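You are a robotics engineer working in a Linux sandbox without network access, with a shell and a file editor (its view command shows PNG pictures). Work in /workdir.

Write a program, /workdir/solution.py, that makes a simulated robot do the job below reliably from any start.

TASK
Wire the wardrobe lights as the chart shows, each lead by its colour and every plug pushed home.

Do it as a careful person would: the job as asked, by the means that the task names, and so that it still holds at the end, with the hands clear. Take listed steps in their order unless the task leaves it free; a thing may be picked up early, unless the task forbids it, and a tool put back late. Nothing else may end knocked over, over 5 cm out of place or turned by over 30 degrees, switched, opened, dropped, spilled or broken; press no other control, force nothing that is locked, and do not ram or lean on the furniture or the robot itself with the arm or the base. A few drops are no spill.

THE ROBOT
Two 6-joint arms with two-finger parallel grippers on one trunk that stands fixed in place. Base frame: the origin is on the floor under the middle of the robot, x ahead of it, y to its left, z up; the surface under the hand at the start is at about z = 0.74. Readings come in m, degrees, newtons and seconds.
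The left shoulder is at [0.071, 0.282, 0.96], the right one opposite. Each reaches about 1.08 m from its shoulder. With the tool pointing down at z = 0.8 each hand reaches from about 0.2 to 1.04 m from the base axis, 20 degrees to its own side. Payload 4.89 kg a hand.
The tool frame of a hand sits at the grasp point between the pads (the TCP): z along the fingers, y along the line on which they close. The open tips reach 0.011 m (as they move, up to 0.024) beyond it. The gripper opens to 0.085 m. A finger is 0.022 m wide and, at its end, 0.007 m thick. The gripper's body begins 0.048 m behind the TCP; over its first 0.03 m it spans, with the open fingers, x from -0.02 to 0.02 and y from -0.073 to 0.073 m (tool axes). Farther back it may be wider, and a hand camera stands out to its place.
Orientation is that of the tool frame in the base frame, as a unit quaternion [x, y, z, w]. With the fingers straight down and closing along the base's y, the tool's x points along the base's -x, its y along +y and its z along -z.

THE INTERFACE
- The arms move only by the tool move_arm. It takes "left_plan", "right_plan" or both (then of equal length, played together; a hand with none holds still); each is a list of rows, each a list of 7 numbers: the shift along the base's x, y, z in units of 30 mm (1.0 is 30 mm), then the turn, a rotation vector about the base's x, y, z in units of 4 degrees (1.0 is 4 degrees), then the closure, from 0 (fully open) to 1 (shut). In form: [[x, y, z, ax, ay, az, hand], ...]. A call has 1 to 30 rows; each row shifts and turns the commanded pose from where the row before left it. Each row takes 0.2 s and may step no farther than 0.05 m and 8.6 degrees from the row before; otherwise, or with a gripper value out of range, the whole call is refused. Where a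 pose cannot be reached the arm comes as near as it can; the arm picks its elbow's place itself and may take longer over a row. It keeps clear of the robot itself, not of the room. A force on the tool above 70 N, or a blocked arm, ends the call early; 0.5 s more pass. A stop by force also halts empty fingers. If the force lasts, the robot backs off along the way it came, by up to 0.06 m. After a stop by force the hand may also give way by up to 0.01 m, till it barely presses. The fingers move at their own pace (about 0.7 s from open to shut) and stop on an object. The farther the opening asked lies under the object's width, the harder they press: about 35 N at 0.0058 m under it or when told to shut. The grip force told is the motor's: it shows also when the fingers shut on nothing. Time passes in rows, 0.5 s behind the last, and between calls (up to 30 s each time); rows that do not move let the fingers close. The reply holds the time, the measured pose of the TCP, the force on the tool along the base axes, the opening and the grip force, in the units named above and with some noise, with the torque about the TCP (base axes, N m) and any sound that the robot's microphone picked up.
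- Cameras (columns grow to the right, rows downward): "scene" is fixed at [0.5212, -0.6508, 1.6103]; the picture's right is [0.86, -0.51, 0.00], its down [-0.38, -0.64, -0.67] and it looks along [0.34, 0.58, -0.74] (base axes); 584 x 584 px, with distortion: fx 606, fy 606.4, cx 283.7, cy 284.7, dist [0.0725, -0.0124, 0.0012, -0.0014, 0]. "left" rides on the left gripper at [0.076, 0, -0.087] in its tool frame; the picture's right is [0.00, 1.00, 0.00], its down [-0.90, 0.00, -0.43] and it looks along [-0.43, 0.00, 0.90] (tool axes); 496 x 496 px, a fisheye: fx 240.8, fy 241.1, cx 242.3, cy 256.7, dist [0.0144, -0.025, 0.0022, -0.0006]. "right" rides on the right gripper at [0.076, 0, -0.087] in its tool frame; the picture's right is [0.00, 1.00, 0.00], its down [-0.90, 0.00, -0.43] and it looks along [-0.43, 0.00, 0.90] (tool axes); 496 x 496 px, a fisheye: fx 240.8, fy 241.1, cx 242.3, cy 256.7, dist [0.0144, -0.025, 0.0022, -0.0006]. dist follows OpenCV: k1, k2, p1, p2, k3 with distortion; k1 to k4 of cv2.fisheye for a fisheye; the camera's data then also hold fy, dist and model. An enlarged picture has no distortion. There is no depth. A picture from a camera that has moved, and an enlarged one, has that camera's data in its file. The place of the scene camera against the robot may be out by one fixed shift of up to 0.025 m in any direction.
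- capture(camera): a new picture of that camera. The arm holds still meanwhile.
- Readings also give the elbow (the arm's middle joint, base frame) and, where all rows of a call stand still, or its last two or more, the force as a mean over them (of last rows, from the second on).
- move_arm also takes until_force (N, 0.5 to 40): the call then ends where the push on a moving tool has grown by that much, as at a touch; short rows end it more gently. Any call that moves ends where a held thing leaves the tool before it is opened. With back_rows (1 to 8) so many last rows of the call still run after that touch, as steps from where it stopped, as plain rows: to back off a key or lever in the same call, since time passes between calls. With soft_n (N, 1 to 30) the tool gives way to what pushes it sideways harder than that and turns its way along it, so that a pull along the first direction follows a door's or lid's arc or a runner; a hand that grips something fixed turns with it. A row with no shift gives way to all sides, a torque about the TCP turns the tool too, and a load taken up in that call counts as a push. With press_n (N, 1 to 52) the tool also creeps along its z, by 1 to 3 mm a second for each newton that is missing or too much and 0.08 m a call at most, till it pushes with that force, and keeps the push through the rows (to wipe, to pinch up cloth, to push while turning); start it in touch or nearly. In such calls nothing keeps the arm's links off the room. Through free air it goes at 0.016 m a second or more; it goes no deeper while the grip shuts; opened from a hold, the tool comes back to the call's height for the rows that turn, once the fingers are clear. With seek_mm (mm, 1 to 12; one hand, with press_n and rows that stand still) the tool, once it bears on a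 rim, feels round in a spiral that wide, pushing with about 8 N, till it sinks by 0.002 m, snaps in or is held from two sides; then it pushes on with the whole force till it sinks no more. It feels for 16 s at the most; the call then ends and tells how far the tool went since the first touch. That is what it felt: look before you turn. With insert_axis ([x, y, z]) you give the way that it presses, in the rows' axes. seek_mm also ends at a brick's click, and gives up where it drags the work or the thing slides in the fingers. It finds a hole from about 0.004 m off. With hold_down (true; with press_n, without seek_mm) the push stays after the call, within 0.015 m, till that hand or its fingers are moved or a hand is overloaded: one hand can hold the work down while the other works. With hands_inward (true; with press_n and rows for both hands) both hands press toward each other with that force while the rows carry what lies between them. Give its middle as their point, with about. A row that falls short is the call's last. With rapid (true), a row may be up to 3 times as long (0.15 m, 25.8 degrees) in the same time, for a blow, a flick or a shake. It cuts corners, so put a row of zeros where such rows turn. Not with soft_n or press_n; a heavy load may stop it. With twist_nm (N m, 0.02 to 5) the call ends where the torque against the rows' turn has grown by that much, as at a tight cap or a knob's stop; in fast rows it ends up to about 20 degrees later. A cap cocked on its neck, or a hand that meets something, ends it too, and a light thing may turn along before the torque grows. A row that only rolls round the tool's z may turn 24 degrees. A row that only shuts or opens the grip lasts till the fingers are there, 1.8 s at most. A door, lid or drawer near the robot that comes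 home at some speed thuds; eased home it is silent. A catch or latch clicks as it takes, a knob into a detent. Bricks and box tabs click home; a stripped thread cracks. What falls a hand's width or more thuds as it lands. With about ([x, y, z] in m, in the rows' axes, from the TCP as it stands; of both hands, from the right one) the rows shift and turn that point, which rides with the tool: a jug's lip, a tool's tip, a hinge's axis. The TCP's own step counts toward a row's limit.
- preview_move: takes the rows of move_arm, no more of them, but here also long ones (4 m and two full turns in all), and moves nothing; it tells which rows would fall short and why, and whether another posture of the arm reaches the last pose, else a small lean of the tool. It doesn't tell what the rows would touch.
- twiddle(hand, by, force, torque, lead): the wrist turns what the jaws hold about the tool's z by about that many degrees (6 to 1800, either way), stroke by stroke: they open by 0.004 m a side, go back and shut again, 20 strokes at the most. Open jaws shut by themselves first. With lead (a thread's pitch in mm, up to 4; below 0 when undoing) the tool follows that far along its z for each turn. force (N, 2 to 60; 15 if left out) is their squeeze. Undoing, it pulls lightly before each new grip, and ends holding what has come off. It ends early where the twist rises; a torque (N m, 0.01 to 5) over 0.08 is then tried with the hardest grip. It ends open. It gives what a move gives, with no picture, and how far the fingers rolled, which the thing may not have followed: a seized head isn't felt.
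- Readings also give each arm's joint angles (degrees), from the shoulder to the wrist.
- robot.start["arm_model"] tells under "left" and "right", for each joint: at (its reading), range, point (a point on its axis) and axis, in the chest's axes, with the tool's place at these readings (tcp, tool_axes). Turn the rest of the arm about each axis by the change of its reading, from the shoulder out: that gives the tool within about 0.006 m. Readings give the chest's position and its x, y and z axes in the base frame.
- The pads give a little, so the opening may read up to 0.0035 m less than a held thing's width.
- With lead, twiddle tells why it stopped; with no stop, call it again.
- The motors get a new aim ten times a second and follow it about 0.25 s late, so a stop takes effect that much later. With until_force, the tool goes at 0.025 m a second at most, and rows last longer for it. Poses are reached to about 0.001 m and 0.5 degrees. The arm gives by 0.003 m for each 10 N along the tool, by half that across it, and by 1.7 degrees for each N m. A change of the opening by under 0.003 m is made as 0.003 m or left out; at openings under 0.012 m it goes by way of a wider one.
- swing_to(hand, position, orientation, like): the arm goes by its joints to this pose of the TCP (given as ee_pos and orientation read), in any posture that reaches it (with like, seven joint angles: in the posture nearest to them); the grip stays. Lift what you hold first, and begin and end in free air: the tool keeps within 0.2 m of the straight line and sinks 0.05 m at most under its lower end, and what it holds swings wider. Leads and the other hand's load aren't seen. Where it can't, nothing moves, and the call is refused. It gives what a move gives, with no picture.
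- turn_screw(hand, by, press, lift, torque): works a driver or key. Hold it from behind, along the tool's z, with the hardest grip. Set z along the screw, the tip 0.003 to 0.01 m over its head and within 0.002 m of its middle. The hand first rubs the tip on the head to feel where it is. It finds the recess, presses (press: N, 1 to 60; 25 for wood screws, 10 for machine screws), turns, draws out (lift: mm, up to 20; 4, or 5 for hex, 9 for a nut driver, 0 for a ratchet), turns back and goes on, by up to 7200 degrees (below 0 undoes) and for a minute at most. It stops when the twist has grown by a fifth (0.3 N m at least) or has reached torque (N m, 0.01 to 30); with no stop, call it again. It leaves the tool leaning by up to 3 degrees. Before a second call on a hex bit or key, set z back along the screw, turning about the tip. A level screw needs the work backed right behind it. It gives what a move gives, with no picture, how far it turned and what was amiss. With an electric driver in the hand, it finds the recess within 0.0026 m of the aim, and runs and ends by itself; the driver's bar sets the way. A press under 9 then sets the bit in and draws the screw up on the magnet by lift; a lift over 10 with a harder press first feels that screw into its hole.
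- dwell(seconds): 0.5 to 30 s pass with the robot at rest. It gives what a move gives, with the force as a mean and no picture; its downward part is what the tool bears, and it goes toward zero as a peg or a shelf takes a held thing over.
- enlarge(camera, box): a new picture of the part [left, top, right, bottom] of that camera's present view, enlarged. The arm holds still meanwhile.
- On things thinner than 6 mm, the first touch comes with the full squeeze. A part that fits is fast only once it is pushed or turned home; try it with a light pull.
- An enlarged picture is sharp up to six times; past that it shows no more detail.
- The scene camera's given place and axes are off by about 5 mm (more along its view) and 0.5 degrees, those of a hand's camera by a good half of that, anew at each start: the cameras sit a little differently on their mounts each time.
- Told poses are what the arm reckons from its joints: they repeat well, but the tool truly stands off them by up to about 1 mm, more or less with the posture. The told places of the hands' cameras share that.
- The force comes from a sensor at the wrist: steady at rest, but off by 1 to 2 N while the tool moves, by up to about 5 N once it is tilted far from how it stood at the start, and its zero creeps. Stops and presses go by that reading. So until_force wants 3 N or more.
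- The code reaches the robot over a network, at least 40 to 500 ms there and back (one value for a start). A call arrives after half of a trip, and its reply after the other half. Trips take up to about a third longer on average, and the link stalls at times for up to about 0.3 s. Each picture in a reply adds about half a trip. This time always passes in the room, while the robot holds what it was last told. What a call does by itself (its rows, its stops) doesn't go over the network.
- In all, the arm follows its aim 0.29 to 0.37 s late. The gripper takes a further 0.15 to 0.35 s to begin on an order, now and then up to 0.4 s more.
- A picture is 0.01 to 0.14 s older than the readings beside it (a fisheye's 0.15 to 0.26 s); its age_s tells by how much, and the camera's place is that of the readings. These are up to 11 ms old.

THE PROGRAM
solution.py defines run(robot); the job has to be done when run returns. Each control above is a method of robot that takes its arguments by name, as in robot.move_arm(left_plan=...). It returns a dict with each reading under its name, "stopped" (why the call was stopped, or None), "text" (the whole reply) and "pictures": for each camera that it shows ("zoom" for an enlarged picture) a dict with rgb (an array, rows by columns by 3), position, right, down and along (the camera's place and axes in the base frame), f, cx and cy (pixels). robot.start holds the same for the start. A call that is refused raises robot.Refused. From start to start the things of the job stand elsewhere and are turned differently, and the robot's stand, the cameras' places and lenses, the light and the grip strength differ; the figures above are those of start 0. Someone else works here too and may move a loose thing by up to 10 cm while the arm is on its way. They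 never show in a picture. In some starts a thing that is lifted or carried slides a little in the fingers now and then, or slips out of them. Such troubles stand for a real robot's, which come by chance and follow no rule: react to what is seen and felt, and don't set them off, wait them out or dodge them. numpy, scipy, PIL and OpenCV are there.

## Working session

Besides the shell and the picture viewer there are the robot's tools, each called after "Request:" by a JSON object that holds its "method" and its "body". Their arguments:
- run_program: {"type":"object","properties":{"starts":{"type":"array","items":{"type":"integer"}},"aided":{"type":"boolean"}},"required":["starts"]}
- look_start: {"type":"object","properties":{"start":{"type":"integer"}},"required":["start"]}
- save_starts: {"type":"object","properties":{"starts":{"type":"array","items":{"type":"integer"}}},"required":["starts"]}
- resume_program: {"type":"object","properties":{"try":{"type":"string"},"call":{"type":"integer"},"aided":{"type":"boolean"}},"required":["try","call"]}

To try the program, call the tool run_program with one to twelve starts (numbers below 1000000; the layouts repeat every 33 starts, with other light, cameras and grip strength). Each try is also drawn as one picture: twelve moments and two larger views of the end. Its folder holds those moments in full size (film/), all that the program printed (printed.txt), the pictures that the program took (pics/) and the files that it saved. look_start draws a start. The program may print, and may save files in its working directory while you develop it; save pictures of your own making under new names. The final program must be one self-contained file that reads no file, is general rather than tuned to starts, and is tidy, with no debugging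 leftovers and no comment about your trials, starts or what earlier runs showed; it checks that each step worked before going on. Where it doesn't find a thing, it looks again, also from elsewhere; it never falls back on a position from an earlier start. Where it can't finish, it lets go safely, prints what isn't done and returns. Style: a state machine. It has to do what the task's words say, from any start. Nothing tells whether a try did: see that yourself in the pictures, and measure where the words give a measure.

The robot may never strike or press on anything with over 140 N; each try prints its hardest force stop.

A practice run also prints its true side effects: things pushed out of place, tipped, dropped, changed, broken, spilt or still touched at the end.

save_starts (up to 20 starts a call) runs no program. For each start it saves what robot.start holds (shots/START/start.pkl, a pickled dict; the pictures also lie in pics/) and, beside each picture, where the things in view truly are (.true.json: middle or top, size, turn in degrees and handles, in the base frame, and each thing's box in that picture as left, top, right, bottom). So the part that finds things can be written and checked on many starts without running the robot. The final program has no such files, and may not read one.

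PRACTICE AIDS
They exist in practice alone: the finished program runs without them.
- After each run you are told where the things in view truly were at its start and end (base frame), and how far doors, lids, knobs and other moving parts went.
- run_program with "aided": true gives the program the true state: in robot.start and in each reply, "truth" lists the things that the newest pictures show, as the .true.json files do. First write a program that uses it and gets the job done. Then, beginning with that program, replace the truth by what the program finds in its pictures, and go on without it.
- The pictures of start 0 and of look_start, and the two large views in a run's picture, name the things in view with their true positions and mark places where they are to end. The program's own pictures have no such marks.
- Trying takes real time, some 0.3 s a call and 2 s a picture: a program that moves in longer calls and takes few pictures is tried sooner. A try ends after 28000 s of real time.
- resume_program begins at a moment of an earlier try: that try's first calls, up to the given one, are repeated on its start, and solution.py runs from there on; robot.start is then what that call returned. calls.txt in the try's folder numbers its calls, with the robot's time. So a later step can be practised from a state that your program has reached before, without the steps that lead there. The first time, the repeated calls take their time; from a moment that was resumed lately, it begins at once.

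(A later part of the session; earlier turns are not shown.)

View /workdir/my/v2.png

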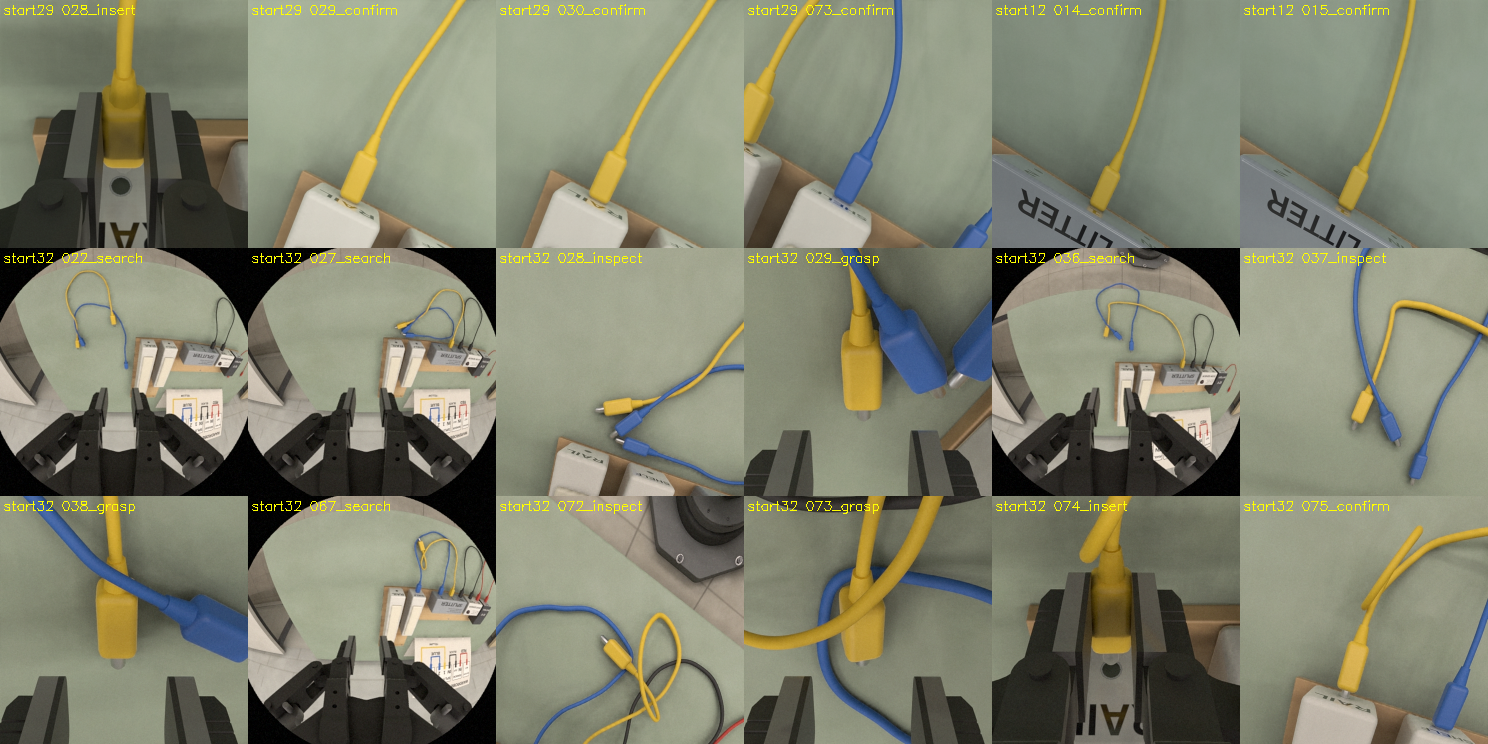

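```bash
cd /workdir && wc -l src/* && cat src/a_base.py src/b_board.py
```

```text
  320 src/a_base.py
  148 src/b_board.py
  216 src/c_plugs.py
  110 src/d_arm.py
  523 src/e_job.py
 1317 total
"""Wire the wardrobe lights: read the chart, then plug each lead in, end by end.

Lengths are in metres and angles in degrees. A hand's attitude is (yaw, lean): at (0, 0) the
fingers point down and the hand's camera is on the robot's side; lean tips the fingers ahead.
"""
from dataclasses import dataclass
from enum import Enum, auto
from itertools import product

import cv2
import numpy as np
from scipy.optimize import least_squares
from scipy.spatial.transform import Rotation

HANDS = ("left", "right")
SIDE = {"left": 1.0, "right": -1.0}
COLOURS = ("red", "black", "yellow", "blue")
UP = np.array([0.0, 0.0, 1.0])
TABLE_Z = 0.74
TRAVEL_Z = TABLE_Z + 0.11

# A plug, measured along its axis from its middle.
PLUG_HALF = 0.0065
BODY_FRONT, BODY_REAR, BODY_ROUNDING = 0.014, -0.012, 0.0023
PLUG_TIP, PLUG_TAIL = 0.024, -0.024
CORD_RADIUS = 0.00225
CORD_LENGTH = 0.40

# The board, in its own frame: x into the devices from their faces, y to the left, z from the table.
SOCKET_Y = np.array([0.203, 0.1328, 0.0829, 0.025, -0.022, -0.069, -0.152, -0.217])
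SOCKET_Z = 0.030
SOCKET_RADIUS = 0.003
BOARD_PARTS = (
    ("wood", (0.0, -0.250, 0.0), (0.140, 0.250, 0.008)),
    ("wood", (0.0, -0.250, 0.0), (0.330, -0.124, 0.008)),
    ("white", (0.0, -0.238, 0.0), (0.300, -0.194, 0.061)),
    ("white", (0.0, -0.174, 0.0), (0.180, -0.130, 0.061)),
    ("grey", (0.0, -0.092, 0.0), (0.060, 0.048, 0.058)),
    ("white", (0.0, 0.060, 0.0), (0.060, 0.156, 0.062)),
    ("dark", (0.0, 0.166, 0.0), (0.110, 0.236, 0.060)),
)
CHART_ROOM = ((0.25, -0.15, 0.0), (0.55, 0.345, 0.29))

# The gripper and the arm.
FULL_OPENING = 0.085
FINGER_TIP, PAD_HALF = 0.024, 0.011
CAMERA_PLACE = np.array([0.076, 0.0, -0.087])
CAMERA_AXES = np.array([[0.0, 1.0, 0.0], [-0.903, 0.0, -0.43], [-0.43, 0.0, 0.903]])
WRIST_BACK, WRIST_LINK, WRIST_ASIDE, ARM_LENGTH = 0.242, 0.0997, 0.1333, 0.817


# ---------------------------------------------------------------- geometry

def turn(axis, degrees):
    return Rotation.from_euler(axis, degrees, degrees=True).as_matrix()


def attitude(yaw, lean):
    """The tool's axes, as columns, for a yaw and a lean."""
    return turn("z", yaw) @ turn("y", -lean) @ np.diag([-1.0, 1.0, -1.0])


def heading(yaw):
    angle = np.radians(yaw)
    return np.stack([np.cos(angle), np.sin(angle), np.zeros_like(angle)], -1)


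def bearing(vector):
    return np.degrees(np.arctan2(vector[1], vector[0]))


def wrap(degrees):
    return (degrees + 180.0) % 360.0 - 180.0


def ramp(value, low, high):
    """0 at low, 1 at high and linear between them."""
    return np.clip((value - low) / (high - low), 0.0, 1.0)


def shaded(eye, points, boxes, margin):
    """Which points have one of the axis-aligned boxes between them and the eye."""
    ray = np.asarray(points - eye, np.float32)
    inverse = 1.0 / np.where(np.abs(ray) < 1e-9, np.float32(1e-9), ray)
    hit = np.zeros(ray.shape[:-1], bool)
    for low, high in boxes:
        enter, leave = 0.0, 1.0
        for k in range(3):
            a = np.float32(low[k] - margin - eye[k]) * inverse[..., k]
            b = np.float32(high[k] + margin - eye[k]) * inverse[..., k]
            enter, leave = np.maximum(enter, np.minimum(a, b)), np.minimum(leave, np.maximum(a, b))
        hit |= enter < leave
    return hit


def box_distance(points, boxes):
    """Each point's distance from the nearest of the boxes; below 0 inside one."""
    nearest = np.full(points.shape[:-1], np.inf)
    for low, high in boxes:
        gap = np.maximum(np.subtract(low, points), np.subtract(points, high))
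        distance = np.linalg.norm(np.maximum(gap, 0), axis=-1) + np.minimum(gap.max(-1), 0)
        nearest = np.minimum(nearest, distance)
    return nearest


def finger_tip(opening):
    """How far the finger tips stand beyond the TCP at this opening."""
    return FINGER_TIP - 0.057 * (1 - np.sqrt(1 - ((opening / 2 - 0.0058) / 0.0585) ** 2))


def gripper_boxes(opening):
    """The gripper's outline in the tool frame, without its camera."""
    inner, tip = opening / 2, finger_tip(opening)
    finger = (
        (0.011, inner, inner + 0.007, tip - 0.038, tip),
        (0.011, inner, inner + 0.013, tip - 0.046, tip - 0.006),
        (0.015, inner - 0.002, inner + 0.034, tip - 0.062, tip - 0.042),
        (0.020, 0.5 * inner, max(inner + 0.036, 0.056), tip - 0.082, tip - 0.060),
    )
    boxes = [((-0.020, -0.073, -0.100), (0.020, 0.073, -0.050)),
             ((-0.056, -0.038, -0.200), (0.038, 0.038, -0.086))]
    for x, near, far, back, front in finger:
        boxes += [((-x, near, back), (x, far, front)), ((-x, -far, back), (x, -near, front))]
    return boxes


def gripper_points(opening):
    """Points all over the gripper and its camera, in the tool frame."""
    points = []
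    for low, high in gripper_boxes(opening) + [((0.064, -0.014, -0.118), (0.096, 0.014, -0.088))]:
        ticks = [np.linspace(a, b, int((b - a) / 0.016) + 2) for a, b in zip(low, high)]
        points.append(np.stack(np.meshgrid(*ticks), -1).reshape(-1, 3))
    return np.concatenate(points)


# ---------------------------------------------------------------- pictures

class View:
    """A hand camera's picture with its camera model and the hand's pose at that moment."""

    def __init__(self, picture, tcp, axes, opening, mount_error):
        self.rgb = np.asarray(picture["rgb"], np.float32)
        self.tcp, self.axes, self.opening = tcp, axes, opening
        self.eye = np.asarray(picture["position"], float) + axes @ mount_error
        u, _, v = np.linalg.svd(np.array([picture["right"], picture["down"], picture["along"]]))
        self.frame = u @ v
        self.focal = np.array([picture["f"], picture.get("fy", picture["f"])])
        self.centre = np.array([picture["cx"], picture["cy"]])
        self.fisheye = picture["dist"] if picture.get("model") == "fisheye" else None

    def project(self, points):
        q = (np.asarray(points) - self.eye) @ self.frame.T
        if self.fisheye is None:
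            flat = q[..., :2] / np.maximum(q[..., 2:], 1e-6)
        else:
            radius = np.linalg.norm(q[..., :2], axis=-1, keepdims=True) + 1e-12
            angle = np.minimum(np.arctan2(radius, q[..., 2:]), 1.3)
            bend = sum(k * angle ** (2 * i + 2) for i, k in enumerate(self.fisheye))
            flat = q[..., :2] / radius * angle * (1 + bend)
        return flat * self.focal + self.centre

    def scale(self, points):
        """About how many pixels a metre spans at these points."""
        return self.focal[0] / np.linalg.norm(np.asarray(points) - self.eye, axis=-1)

    def sample(self, points, image=None):
        """The picture's values, or those of an image like it, at a 2-D array of 3-D points."""
        return sample(self.rgb if image is None else image, self.project(points))

    def sees(self, points, margin=0.003):
        """Which points are in the picture and not behind the gripper."""
        pixels, size = self.project(points), np.array(self.rgb.shape[1::-1])
        inside = ((pixels > 2) & (pixels < size - 3)).all(-1)
        if self.fisheye is not None:
            inside &= np.linalg.norm(pixels - size / 2, axis=-1) < 0.51 * size[0]
        eye, points = (self.eye - self.tcp) @ self.axes, (points - self.tcp) @ self.axes
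        return inside & ~shaded(eye, points, gripper_boxes(self.opening), margin)


def sample(image, pixels):
    pixels = np.asarray(pixels, np.float32)
    return cv2.remap(image, pixels[..., 0], pixels[..., 1], cv2.INTER_LINEAR,
                     borderMode=cv2.BORDER_REPLICATE)


def blur(image, sigma):
    return cv2.GaussianBlur(np.asarray(image, np.float32), (0, 0), sigma)


def disc(radius):
    size = 2 * int(round(radius)) + 1
    return cv2.getStructuringElement(cv2.MORPH_ELLIPSE, (size, size))


class Grid:
    """A map's cells over the table: rows run along x and columns along y."""

    def __init__(self, low, high, cell):
        self.low = np.array(low[:2], float)
        ticks = [np.arange(a, b, cell) for a, b in zip(low[:2], high[:2])]
        self.xy = np.stack(np.meshgrid(*ticks, indexing="ij"), -1)

    def points(self, z):
        return np.dstack([self.xy, np.full(self.xy.shape[:2], z)])


def table_colour(rgb):
    """The colour of the green table top among these pixels."""
    rgb = rgb.reshape(-1, 3)
    log = np.log(rgb + 8)
    green = log[:, 1] - (log[:, 0] + log[:, 2]) / 2
    plain = (rgb.min(1) > 45) & (np.abs(log[:, 0] - log[:, 2]) < 0.3)
    return np.median(rgb[plain & (green >= np.percentile(green[plain], 55))], axis=0)


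def tints(rgb, reference):
    """Redness, blueness and lightness against a reference colour, on a log scale."""
    log = np.log((rgb + 8) / (np.asarray(reference, np.float32) + 8))
    return log[..., 0] - log[..., 1], log[..., 2] - log[..., 1], log.mean(-1)


def table_likeness(rgb, table):
    red, blue, light = tints(rgb, table)
    return ramp(np.hypot(red, blue), 0.11, 0.06) * ramp(light, -0.9, -0.7)


def lead_likeness(rgb, table, span):
    """For each lead, how much each pixel has its colour, 1 or more if fully.

    span is a plug's length in pixels.
    """
    red, blue, light = tints(rgb, table)
    likeness = {
        "red": ramp(red + 0.3 * np.minimum(blue, 0), 0.2, 0.8),
        "yellow": ramp(-blue - 0.8 * np.maximum(red - 0.3, 0), 0.2, 0.7),
        "blue": ramp(blue - red, 0.2, 0.9),
    }
    square = np.ones((int(span) | 1,) * 2, np.uint8)
    ground = np.minimum(cv2.morphologyEx(blur(light, 1.0), cv2.MORPH_CLOSE, square), 0.1)
    coloured = blur(np.max(list(likeness.values()), axis=0), 1.0)
    likeness["black"] = 1.6 * ramp(ground - light, 0.2, 1.16) * ramp(coloured, 0.25, 0.05)
    return {colour: np.float32(image) for colour, image in likeness.items()}


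def steepest_fall(image, pixels, normals, reach):
    """Along each normal: how far off the image falls most steeply, and by how much it falls there."""
    offsets = np.arange(-reach - 3, reach + 3.1, 0.5)
    profile = sample(image, pixels[:, None] + offsets[:, None] * normals[:, None])
    slope = (profile[:, :-4] - profile[:, 4:])[:, 3:-3]
    best = slope[:, 1:-1].argmax(1) + 1
    rows = np.arange(len(best))
    before, peak, after = (slope[rows, best + k] for k in (-1, 0, 1))
    fine = np.clip(0.5 * (before - after) / np.minimum(before - 2 * peak + after, -1e-9), -0.5, 0.5)
    return offsets[best + 5] + 0.5 * fine, profile[rows, best] - profile[rows, best + 10]


def side_weights(normals):
    """Weights for an outline's points by which its short sides count nearly as much as its long ones."""
    return (np.maximum(normals @ normals.T, 0) ** 4).sum(1) ** -0.7


def fit_outline(shots, outline, place, start, spread, reaches, contrast):
    """Fit a rigid thing's pose to its edges in one or more pictures.

    shots are (view, image) pairs, each image high on the thing; outline(view, pose) gives points
    of the thing on its edge, with their outward normals in the picture; place(pose, points) puts
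    them in the base frame; spread is how far the pose may lie from start. Returns the pose and
    the share of the outline that was found.
    """
    start, spread = np.array(start, float), np.array(spread, float)
    change, share = np.zeros(len(start)), 0.0
    for reach in reaches:
        found, weights, total = [], [[]], 1e-9
        for view, image in shots:
            points, normals = outline(view, start + change * spread)
            if len(points) < 4:
                continue
            pixels = view.project(place(start + change * spread, points))
            offset, fall = steepest_fall(image, pixels, normals, reach)
            keep, weight = fall > contrast, side_weights(normals)
            found.append((view, points[keep], normals[keep], ((pixels * normals).sum(1) + offset)[keep]))
            weights, total = weights + [weight[keep]], total + weight.sum()

        def misfit(trial):
            pose = start + trial * spread
            return np.concatenate([[]] + [(view.project(place(pose, points)) * normals).sum(1) - aim
                                          for view, points, normals, aim in found])

        def cost(trial):
            error, soft = misfit(trial), max(reach / 4, 1.0)
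            return np.append(np.sign(error) * np.sqrt(np.log1p((error / soft) ** 2)), trial)

        change = least_squares(cost, change).x
        share = (np.abs(misfit(change)) < 2.0) @ np.concatenate(weights) / total
    return start + change * spread, share


def find_mount_error(view, table):
    """How far the camera sits from its told place, from where the open fingers show over the table."""
    inner, tip = view.opening / 2, finger_tip(view.opening)
    edges = (((0.0081, inner + 0.0015, tip), (0.0081, inner + 0.006, tip)),
             ((-0.005, inner, tip), (0.007, inner, tip)),
             ((-0.0109, inner, tip - 0.018), (-0.0109, inner, tip - 0.007)))

    def place(shift, points):
        return (points - shift) @ view.axes.T + view.tcp

    def outline(_, shift):
        points, normals = [], []
        for side in (1, -1):
            for ends in np.array(edges) * [1, side, 1]:
                along = np.diff(view.project(place(shift, ends)), axis=0)[0]
                points.append(np.linspace(*ends, 12))
                normals.append(np.tile(side * along[::-1] * [1, -1] / np.linalg.norm(along), (12, 1)))
        return np.concatenate(points), np.concatenate(normals)

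    darkness = -blur(view.rgb.mean(2), 0.8) / np.mean(table)
    return fit_outline([(view, darkness)], outline, place, np.zeros(3), [0.004] * 3, (32, 12, 5, 3), 0.06)


# ---------------------------------------------------------------- the board and the chart

@dataclass
class Board:
    origin: np.ndarray
    yaw: float

    def __post_init__(self):
        self.axes = turn("z", self.yaw)
        self.ahead, self.left = self.axes[:, 0], self.axes[:, 1]
        self.boxes = [(low, high) for _, low, high in BOARD_PARTS]

    def to_base(self, points):
        return np.asarray(points) @ self.axes.T + self.origin

    def to_board(self, points):
        return (np.asarray(points) - self.origin) @ self.axes

    def socket(self, index):
        return self.to_base([0.0, SOCKET_Y[index], SOCKET_Z])


def find_board(views, tables):
    """Match the board's pattern of wood and devices with the views, seen from above."""
    cell = 0.004
    grid = Grid((0.3, -0.8), (1.6, 0.8), cell)
    evidence = dict.fromkeys(("table", "wood", "white", "grey", "dark"), 0.0)
    for view, table in zip(views, tables):
        for height, kinds in ((0.005, ("table", "wood")), (0.06, ("white", "grey", "dark"))):
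            points = grid.points(TABLE_Z + height)
            rgb, seen = view.sample(points), view.sees(points)
            red, blue, light = tints(rgb, table)
            green = table_likeness(rgb, table)
            likeness = {
                "table": green,
                "wood": ramp(red, 0.12, 0.2) * ramp(blue, -0.02, -0.12) * ramp(blue, -0.7, -0.5),
                "white": ramp(light, 0.05, 0.2) * (1 - green),
                "grey": ramp(blue, 0.08, 0.15) * ramp(light, -0.6, -0.4),
                "dark": ramp(light, -0.4, -0.7),
            }
            for kind in kinds:
                evidence[kind] = evidence[kind] + seen * (2 * likeness[kind] - 1)
    pattern = Grid((-0.1, -0.32), (0.4, 0.32), cell)
    best = (-np.inf, None)
    for yaw in range(-12, 13, 2):
        local = pattern.points(0.004) @ turn("z", yaw)
        parts = {kind: box_distance(local, [b for k, *b in BOARD_PARTS if k == kind])
                 for kind in ("wood", "white", "grey", "dark")}
        devices = np.min([parts[kind] for kind in ("white", "grey", "dark")], axis=0)
        masks = {kind: parts[kind] < 0 for kind in ("white", "grey", "dark")}
        masks["wood"] = (parts["wood"] < 0) & (devices > 0.012)
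        masks["table"] = (parts["wood"] > 0.004) & (parts["wood"] < 0.03)
        score = sum(cv2.matchTemplate(np.float32(evidence[kind]), np.float32(mask / mask.sum()),
                                      cv2.TM_CCORR) for kind, mask in masks.items())
        score = score / (len(masks) * len(views))
        row, column = np.unravel_index(score.argmax(), score.shape)
        if score[row, column] > best[0]:
            origin = np.append(grid.xy[row, column] - pattern.low, TABLE_Z)
            best = (score[row, column], Board(origin, float(yaw)))
    return best


def find_socket(view, board, expected, reach):
    """Where the socket's dark mouth shows on the devices' faces near the expected point, or None."""
    cell = 0.00025
    ticks = np.arange(-reach - 0.005, reach + 0.005, cell)
    across, height = np.meshgrid(ticks, ticks)
    points = expected + across[..., None] * board.left + height[..., None] * UP
    light = blur(np.log(view.sample(points).mean(2) + 8), 1.5)
    angles = np.radians(np.arange(0, 360, 15))
    rim = np.stack([np.cos(angles), np.sin(angles)], 1)
    centres = np.stack(np.meshgrid(*[np.arange(20, len(ticks) - 20)] * 2), -1).reshape(-1, 1, 2)
    rise = (sample(light, centres + rim * (SOCKET_RADIUS + 0.001) / cell)
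            - sample(light, centres + rim * (SOCKET_RADIUS - 0.001) / cell))
    score = np.clip(rise, -0.3, 0.3).mean(1)
    if score.max() < 0.12:
        return None
    column, row = centres[score.argmax(), 0]
    ring = SOCKET_RADIUS * (rim[:, :1] * board.left + rim[:, 1:] * UP)

    def place(offset, ring_points):
        return expected + offset[0] * board.left + offset[1] * UP + ring_points

    def outline(_, offset):
        tangent = view.project(place(offset, np.roll(ring, 1, 0))) - view.project(place(offset, np.roll(ring, -1, 0)))
        normals = tangent[:, ::-1] * [1, -1] / np.linalg.norm(tangent, axis=1, keepdims=True)
        outward = view.project(place(offset, ring)) - view.project(place(offset, 0.0))
        return ring, normals * np.sign((normals * outward).sum(1, keepdims=True))

    darkness = -np.log(blur(view.rgb.mean(2), 0.7) + 8)
    offset, share = fit_outline([(view, darkness)], outline, place, (ticks[column], ticks[row]),
                                (0.002, 0.002), (3, 2), 0.1)
    return place(offset, 0.0) if share > 0.55 else None


def refine_board(board, views):
    """Fit the board to the sockets that these views show; None unless they show all of them."""
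    sightings = []
    for view in views:
        for index in range(len(SOCKET_Y)):
            expected = board.socket(index)
            if view.sees(expected + np.outer([-0.012, 0.012], board.left)).all():
                mouth = find_socket(view, board, expected, 0.010)
                if mouth is not None:
                    sightings.append((view, index, view.project(mouth)))
    if len(sightings) < len(SOCKET_Y):
        return None

    def moved(change):
        return Board(board.origin + change[:3] * 0.001, board.yaw + change[3])

    def misfit(change):
        trial = moved(change)
        return np.concatenate([view.project(trial.socket(index)) - pixel for view, index, pixel in sightings])

    change = least_squares(misfit, np.zeros(4), loss="soft_l1").x
    close = np.linalg.norm(misfit(change).reshape(-1, 2), axis=1) < 6
    matched = {index for (_, index, _), good in zip(sightings, close) if good}
    return moved(change) if len(matched) >= len(SOCKET_Y) - 1 else None


def read_chart(view):
    """The colours of the chart's plugs, in the order of the sockets, or None.

    A line across the chart's row of plugs meets eight strokes of colour with paper between them.
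    """
    middle = view.rgb[120:-120, 120:-120].reshape(-1, 3)
    paper = np.median(middle[middle.mean(1) >= np.percentile(middle.mean(1), 70)], axis=0)
    red, blue, light = tints(blur(view.rgb, 0.8), paper)
    label = np.select([red > 0.55, blue < -0.4, blue - red > 0.55, light < -0.75, light > -0.4],
                      [COLOURS.index(c) for c in ("red", "yellow", "blue", "black")] + [-1], -2)
    votes, size = {}, label.shape[1]
    for slant in range(-15, 16, 3):
        warp = cv2.getRotationMatrix2D((size / 2, size / 2), slant, 1.0)
        turned = cv2.warpAffine(np.float32(label), warp, label.shape[::-1], flags=cv2.INTER_NEAREST,
                                borderValue=-2)
        for line in turned[::2, ::-1].astype(int):
            starts = np.flatnonzero(np.diff(line, prepend=-3))
            strokes = [line[a] for a, b in zip(starts, starts[1:])
                       if line[a] >= 0 and 5 <= b - a <= 24
                       and -1 in line[max(a - 6, 0):a] and -1 in line[b:b + 6]]
            if sorted(strokes) == sorted(2 * list(range(len(COLOURS)))):
                votes[tuple(strokes)] = votes.get(tuple(strokes), 0) + 1
    if not votes or max(votes.values()) < max(8, 0.7 * sum(votes.values())):
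        return None
    return [COLOURS[k] for k in max(votes, key=votes.get)]
```

```bash
cd /workdir && cat src/c_plugs.py src/d_arm.py
```

```text
# ---------------------------------------------------------------- plugs and cords
# A plug's pose is (x, y, z, yaw, pitch, roll); its barrel points along its own x.

def rod(start, end, start_radius, end_radius):
    angles = np.radians(np.arange(0, 360, 30))
    ring = np.stack([np.zeros(12), np.cos(angles), np.sin(angles)], 1)
    return np.concatenate([ring * start_radius + [start, 0, 0], ring * end_radius + [end, 0, 0]])


def block(start, end, half, radius):
    bulges = np.array([bulge for bulge in product((0.0, 0.5, 1.0), repeat=3) if max(bulge) == 1])
    bulges *= radius / np.linalg.norm(bulges, axis=1, keepdims=True)
    corner = np.array([(end - start) / 2, half, half]) - radius + bulges
    return np.concatenate([corner * signs for signs in product((1, -1), repeat=3)]) + [(start + end) / 2, 0, 0]


PLUG_SOLIDS = (
    block(BODY_REAR, BODY_FRONT, PLUG_HALF, BODY_ROUNDING),
    rod(BODY_REAR, PLUG_TAIL, 0.0043, 0.0029),
    rod(PLUG_TAIL, PLUG_TAIL - 0.012, 0.003, 0.004),
)


def place_plug(pose, points):
    return np.asarray(points) @ turn("ZYX", pose[3:] * [1, -1, 1]).T + pose[:3]


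def resting_height(pose):
    """How high a plug's middle is over the table when it rests on it at this pitch and roll."""
    barrel = rod(BODY_FRONT, PLUG_TIP, 0.0027, 0.002)
    return pose[2] - place_plug(pose, np.concatenate([barrel, *PLUG_SOLIDS[:2]]))[:, 2].min()


def plug_outline(view, pose):
    """Points on the outline of a plug's body and sleeve, with their outward normals in the picture."""
    hulls = []
    for solid in PLUG_SOLIDS:
        pixels = view.project(place_plug(pose, solid))
        order = cv2.convexHull(np.float32(pixels), returnPoints=False)[:, 0]
        edges = np.roll(pixels[order], -1, 0) - pixels[order]
        lengths = np.linalg.norm(edges, axis=1) + 1e-9
        hulls.append((solid[order], pixels[order], edges, lengths, edges[:, ::-1] * [1, -1] / lengths[:, None]))
    step = 0.001 * view.scale(pose[:3])
    points, normals = [], []
    for index, (corners, pixels, edges, lengths, outward) in enumerate(hulls[:2]):
        ends = np.cumsum(lengths)
        along = np.arange(0, ends[-1], step)
        edge = np.searchsorted(ends, along, side="right")
        part = (1 - (ends[edge] - along) / lengths[edge])[:, None]
        spots, free = pixels[edge] + part * edges[edge], np.ones(len(edge), bool)
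        for _, others, _, _, others_outward in hulls[:index] + hulls[index + 1:]:
            free &= ((spots[:, None] - others) * others_outward).sum(-1).max(1) > 0.6 * step
        points.append((corners[edge] + part * (np.roll(corners, -1, 0) - corners)[edge])[free])
        normals.append(outward[edge][free])
    return np.concatenate(points), np.concatenate(normals)


class Sighting:
    """One view's evidence of one lead: where its colour shows, and what the view cannot see."""

    def __init__(self, view, table, colour, board, covers, near):
        self.view, self.board, self.covers = view, board, covers
        likeness = lead_likeness(view.rgb, table, 0.05 * view.scale(near))
        self.shades, self.image = likeness[colour], np.minimum(likeness[colour], 1.0)
        self.leads = np.float32(ramp(np.max(list(likeness.values()), axis=0), 0.15, 0.5))
        self.table = np.float32(table_likeness(blur(view.rgb, 1.0), table))

    def open_at(self, points, margin=0.003):
        """Which points the view shows, hidden neither by the gripper nor by the things on the board."""
        eye, local = self.board.to_board(self.view.eye), self.board.to_board(points)
        return self.view.sees(points, margin) & ~shaded(eye, local, self.covers, margin - 0.001)

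    def thickness(self, points):
        """Half the width of the coloured patch that shows at each point."""
        fine = cv2.resize(self.image, None, fx=2, fy=2, interpolation=cv2.INTER_LINEAR)
        depth = cv2.distanceTransform(np.uint8(fine > 0.5), cv2.DIST_L2, 5) / 2
        return sample(depth, 2 * self.view.project(points) + 0.5) / self.view.scale(points)

    def on_table(self, points):
        """Which of a map's points the view shows within the outline of the table top."""
        seen = self.open_at(points)
        green = cv2.morphologyEx(np.uint8(seen & (self.view.sample(points, self.table) > 0.5)),
                                 cv2.MORPH_OPEN, disc(7))
        top = np.zeros_like(green)
        if green.any():
            cv2.fillConvexPoly(top, cv2.convexHull(cv2.findNonZero(green)), 1)
        return seen & (top > 0)

    def agreement(self, pose):
        """How well a plug's outline in this pose parts the lead's colour from the rest; 1 at best."""
        points, normals = plug_outline(self.view, pose)
        points, gap = place_plug(pose, points), max(0.0008 * self.view.scale(pose[:3]), 1.5)
        pixels, shades = self.view.project(points), blur(self.shades, 0.8)
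        inside, outside = sample(shades, [pixels - gap * normals, pixels + gap * normals])
        weights = side_weights(normals) * self.open_at(points, 0.0015)
        return (ramp(inside, 0.1, 0.4) * ramp(outside / (inside + 1e-6), 0.9, 0.6)) @ weights / (weights.sum() + 1e-9)

    def match_plug(self, point):
        """The pose of a lying plug near the point that matches best, and how well it does."""
        view, best = self.view, (0.0, None)
        shifts = 0.002 * np.array([(x, y, 0) for x in range(-4, 5) for y in range(-4, 5)])
        offsets = (view.project(point + shifts) - view.project(point))[:, None]
        gap = max(0.002 * view.scale(point), 1.2)
        for yaw in range(-180, 180, 10):
            pose = np.array([*point, yaw, 0.0, 0.0])
            points, normals = plug_outline(view, pose)
            pixels = view.project(place_plug(pose, points)) + offsets
            edge = sample(self.image, pixels - gap * normals) - sample(self.image, pixels + gap * normals)
            arc = [(-0.024 - 0.016 * np.cos(a), 0.016 * np.sin(a), -0.002) for a in np.linspace(-0.7, 0.7, 9)]
            cord = sample(self.image, view.project(place_plug(pose, arc)) + offsets).max(1)
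            score = 0.8 * edge.mean(1) + 0.2 * cord
            if score.max() > best[0]:
                best = (score.max(), np.array([*(point + shifts[score.argmax()]), yaw, 0.0, 0.0]))
        return best

    def plugs(self, low, high):
        """The poses of the plugs that lie in this part of the table, the best match first."""
        grid = Grid(low, high, 0.002)
        points = grid.points(self.board.origin[2] + PLUG_HALF)
        thickness = blur(self.thickness(points) * self.on_table(points), 1.0)
        peaks = (thickness == cv2.dilate(thickness, disc(6))) & (thickness > 0.0036) & (thickness < 0.016)
        spots = points[peaks][np.argsort(-thickness[peaks])]
        found = []
        for score, pose in sorted(map(self.match_plug, spots[:8]), key=lambda match: -match[0]):
            if score > 0.4 and all(np.linalg.norm(pose[:3] - other[:3]) > 0.014 for other in found):
                found.append(pose)
        return found

    def follow_cord(self, plug):
        """Follow the cord from a plug: its points, the way along it to each, and its yaw back to the plug."""
        tail, eye = place_plug(plug, (PLUG_TAIL, 0, 0)), self.view.eye
        point = eye + (tail - eye) * (self.board.origin[2] + CORD_RADIUS - eye[2]) / (tail[2] - eye[2])
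        yaw, bends, step, lost, found = plug[3] + 180, np.arange(-45, 46, 5), 0.004, 0, []
        for way in np.arange(step, CORD_LENGTH - 0.02, step):
            rays = point + heading(yaw + bends)[:, None] * np.arange(0.003, 0.017, 0.002)[:, None]
            colour = self.view.sample(rays, self.image) * self.open_at(rays, 0.001)
            best = ((colour.mean(1) + 0.03) * (1 - 0.006 * np.abs(bends))).argmax()
            yaw += bends[best]
            point = point + step * heading(yaw)
            lost = 0 if colour[best].mean() > 0.1 else lost + 1
            if lost > 6:
                break
            if colour[best].min() > 0.1:
                found.append([*point, way, wrap(yaw + 180)])
        found = np.reshape(found, (-1, 5))
        return found[:, :3], found[:, 3], found[:, 4]

    def under_fingers(self, points, yaws, image, across):
        """The image's mean along lines as long as the pads are wide, so far to the side of each point."""
        ahead, aside = np.reshape(np.meshgrid(np.linspace(-0.012, 0.012, 9), across), (2, -1, 1))
        spots = points[:, None] + heading(yaws)[:, None] * ahead + heading(yaws + 90)[:, None] * aside
        return self.view.sample(spots, image).mean(1)

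    def clutter(self, points, yaws):
        """How much of any lead lies where the fingers would come down beside the cord at these points."""
        across = np.outer((1, -1), np.arange(0.008, 0.022, 0.002)).ravel()
        return self.under_fingers(points, yaws, self.leads, across)

    def cord_near(self, point, yaw):
        """A place close to the point, and a yaw close to this one, at which the cord lies free; or None."""
        ahead, aside, yaws = np.reshape(np.meshgrid((-0.015, 0.0, 0.015), np.arange(-0.024, 0.025, 0.001),
                                                    yaw + np.arange(-30, 31, 10)), (3, -1))
        points = point + np.outer(ahead, heading(yaw)) + np.outer(aside, heading(yaw + 90))
        cord = self.under_fingers(points, yaws, self.image, np.linspace(-0.002, 0.002, 5))
        score = cord - 4 * self.clutter(points, yaws) - 8 * np.hypot(ahead, aside) - 0.003 * np.abs(yaws - yaw)
        best = score.argmax()
        return (points[best], yaws[best]) if score[best] > 0.2 else None


def fit_plug(sightings, pose, spread, resting=False):
    """Fit a plug's pose to its outline in the sightings; also gives the share of it that was found.

    A resting plug rises as it tilts, so that its lowest point keeps its height.
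    """
    by_view = {sighting.view: sighting for sighting in sightings}

    def lifted(trial):
        rise = resting_height(trial) - resting_height(pose) if resting else 0.0
        return trial + [0, 0, rise, 0, 0, 0]

    def place(trial, points):
        return place_plug(lifted(trial), points)

    def outline(view, trial):
        points, normals = plug_outline(view, lifted(trial))
        seen = by_view[view].open_at(place(trial, points), 0.0015)
        return points[seen], normals[seen]

    shots = [(sighting.view, blur(sighting.shades, 0.8)) for sighting in sightings]
    scale = max(sighting.view.scale(pose[:3]) for sighting in sightings)
    reaches = [max(int(reach * scale), 3) for reach in (0.006, 0.003, 0.0015, 0.001)]
    fitted, share = fit_outline(shots, outline, place, pose, spread, reaches, 0.2)
    return lifted(fitted), share


def settle_plug(above, close, guess):
    """A loose plug's pose from a view from above and a close one, and the share of it found in that.

    The plug lies flat on the table unless a pose that its cord or another one props matches better.
    """
    best = (-1.0, guess, 0.0)
    for pitch, roll, prop in ((0, 0, 0), (0, guess[5], 0), (0, 0, 1), (-14, 0, 0), (-28, 0, 0),
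                              (10, guess[5], 0), (22, guess[5], 0)):
        start, ray = np.array([*guess[:4], pitch, roll]), guess[:3] - above.view.eye
        height = above.board.origin[2] + 2 * CORD_RADIUS * prop + resting_height(start)
        start[:3] += ray / ray[2] * (height - guess[2])
        tilting = 6.0 if pitch or prop else 0.0
        plug, _ = fit_plug([above, close], start, (0.004, 0.004, 0.0, 8.0, tilting, 12.0), True)
        seen = [sighting.agreement(fit_plug([sighting], plug, (0.0007, 0.0007, 0, 1, 0, 0))[0])
                for sighting in (above, close)]
        score = 0.3 * seen[0] + 0.7 * seen[1] - 0.008 * tilting
        if score > best[0]:
            best = (score, plug, seen[1])
    return best[1:]


# ---------------------------------------------------------------- the arms

STILL = (np.zeros(3), np.zeros(3))


class Arm:
    """One arm with its gripper and its camera."""

    def __init__(self, robot, hand):
        self.robot, self.hand, self.side = robot, hand, SIDE[hand]
        self.shoulder = np.add(robot.start["arm_model"][hand]["point"][0], robot.start["chest position"])
        self.mount_error, self.table = np.zeros(3), None
        self.closure, self.yaw = 0.0, 0.0
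        self.note(robot.start)

    def note(self, reply):
        """Keep this arm's readings from a reply."""
        self.tcp = np.array(reply[f"{self.hand}_ee_pos"])
        self.axes = Rotation.from_quat(reply[f"{self.hand}_orientation"]).as_matrix()
        self.yaw = self.wrist_yaw(self.tcp, bearing(self.axes[:, 1]) - 90)
        self.lean = np.degrees(np.arctan2(-self.axes[2, 0], -self.axes[2, 2]))
        self.opening = reply[f"{self.hand}_grip_width"]
        self.force = np.array(reply[f"{self.hand}_wrist_force"])
        self.stopped = reply["stopped"]
        self.heard = " ".join(line for line in reply["text"].splitlines() if line.startswith("heard"))

    def wrist_yaw(self, tcp, yaw):
        """The yaw, give or take full turns, that lies within the wrist's range at this place."""
        middle = bearing(tcp - self.shoulder)
        return middle + wrap(yaw - middle)

    def reaches(self, tcp, yaw, lean):
        fingers = attitude(yaw, lean)[:, 2]
        wrist = tcp - WRIST_BACK * fingers - self.shoulder
        pointing = np.array([fingers @ heading(bearing(wrist)), fingers[2]])
        link = WRIST_LINK * pointing[::-1] * [-1, 1] / np.linalg.norm(pointing)
        out = np.sqrt(max(wrist[:2] @ wrist[:2] - WRIST_ASIDE ** 2, 0.0))
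        stretch = np.hypot(out - link[0], wrist[2] - link[1])
        return 0.25 < stretch < ARM_LENGTH - 0.012 and abs(wrap(yaw - bearing(wrist))) < 155

    def play(self, steps, **options):
        """Run (shift, turn) steps as rows, in as many calls as they take; True unless stopped."""
        rows = [[*map(float, np.divide(shift, 0.03)), *map(float, np.divide(spin, 4.0)), self.closure]
                for shift, spin in steps]
        for first in range(0, len(rows), 30):
            self.note(self.robot.move_arm(**{f"{self.hand}_plan": rows[first:first + 30]}, **options))
            if self.stopped:
                return False
        return True

    def go(self, *targets, yaw=None, lean=None, step=0.04, **options):
        """Go straight from target to target, turning evenly on the way; True on arrival."""
        yaw = self.yaw if yaw is None else self.wrist_yaw(targets[-1], yaw)
        lean = self.lean if lean is None else lean
        corners = np.array([self.tcp, *targets])
        lengths = np.linalg.norm(np.diff(corners, axis=0), axis=1) + 1e-6
        sweep = np.hypot(yaw - self.yaw, lean - self.lean)
        steps, axes, done = [], self.axes, 0.0
        for shift, length in zip(np.diff(corners, axis=0), lengths):
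            count = int(max(length / step, sweep * length / lengths.sum() / 7)) + 1
            for _ in range(count):
                done += length / count / lengths.sum()
                aim = attitude(self.yaw + done * (yaw - self.yaw), self.lean + done * (lean - self.lean))
                spin = Rotation.from_matrix(aim @ axes.T).as_rotvec(degrees=True)
                spin *= min(1.0, 8.5 / (np.linalg.norm(spin) + 1e-9))
                steps.append((shift / count, spin))
                axes = Rotation.from_rotvec(spin, degrees=True).as_matrix() @ axes
        return self.play(steps + [STILL] * 2, **options) and np.linalg.norm(self.tcp - targets[-1]) < 0.004

    def travel(self, target, yaw, lean):
        """Go to a pose by a way that leads over everything on the board."""
        if self.tcp[2] < TRAVEL_Z - 0.005:
            self.go(raised(self.tcp, TRAVEL_Z))
        over = raised(target, TRAVEL_Z)
        return self.go(over, yaw=yaw, lean=lean) and (over[2] == target[2] or self.go(target, step=0.02))

    def nudge(self, shift):
        """Shift the commanded pose, whatever load the tool is under."""
        count = int(np.linalg.norm(shift) / 0.0021) + 1
        return self.play([(np.asarray(shift) / count, np.zeros(3))] * count + [STILL] * 2)

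    def set_opening(self, opening):
        closure = float(np.clip(1 - opening / FULL_OPENING, 0, 1))
        if closure != self.closure:
            self.closure = closure
            self.play([STILL])

    def look(self, box=None):
        """The hand camera's whole picture, or a box of it enlarged."""
        if box is None:
            picture = self.robot.capture(camera=self.hand)["pictures"][self.hand]
        else:
            picture = self.robot.enlarge(camera=self.hand, box=[int(edge) for edge in box])["pictures"]["zoom"]
        return View(picture, self.tcp, self.axes, self.opening, self.mount_error)

    def look_at(self, point, radius):
        """An enlarged picture of what lies within the radius of a point."""
        lens = self.robot.start["pictures"][self.hand]
        ray = CAMERA_AXES @ ((point - self.tcp) @ self.axes - CAMERA_PLACE)
        aside, size = np.hypot(*ray[:2]) + 1e-9, np.array(lens["rgb"].shape[1::-1])
        middle = [lens["cx"], lens["cy"]] + lens["f"] * np.arctan2(aside, ray[2]) * ray[:2] / aside
        half = int(np.clip(lens["f"] * radius / np.linalg.norm(ray), 45, 125))
        middle = np.clip(middle, half, size - half).round()
        return self.look([*(middle - half), *(middle + half)])


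def raised(point, z):
    return np.array([point[0], point[1], max(point[2], z)])
```

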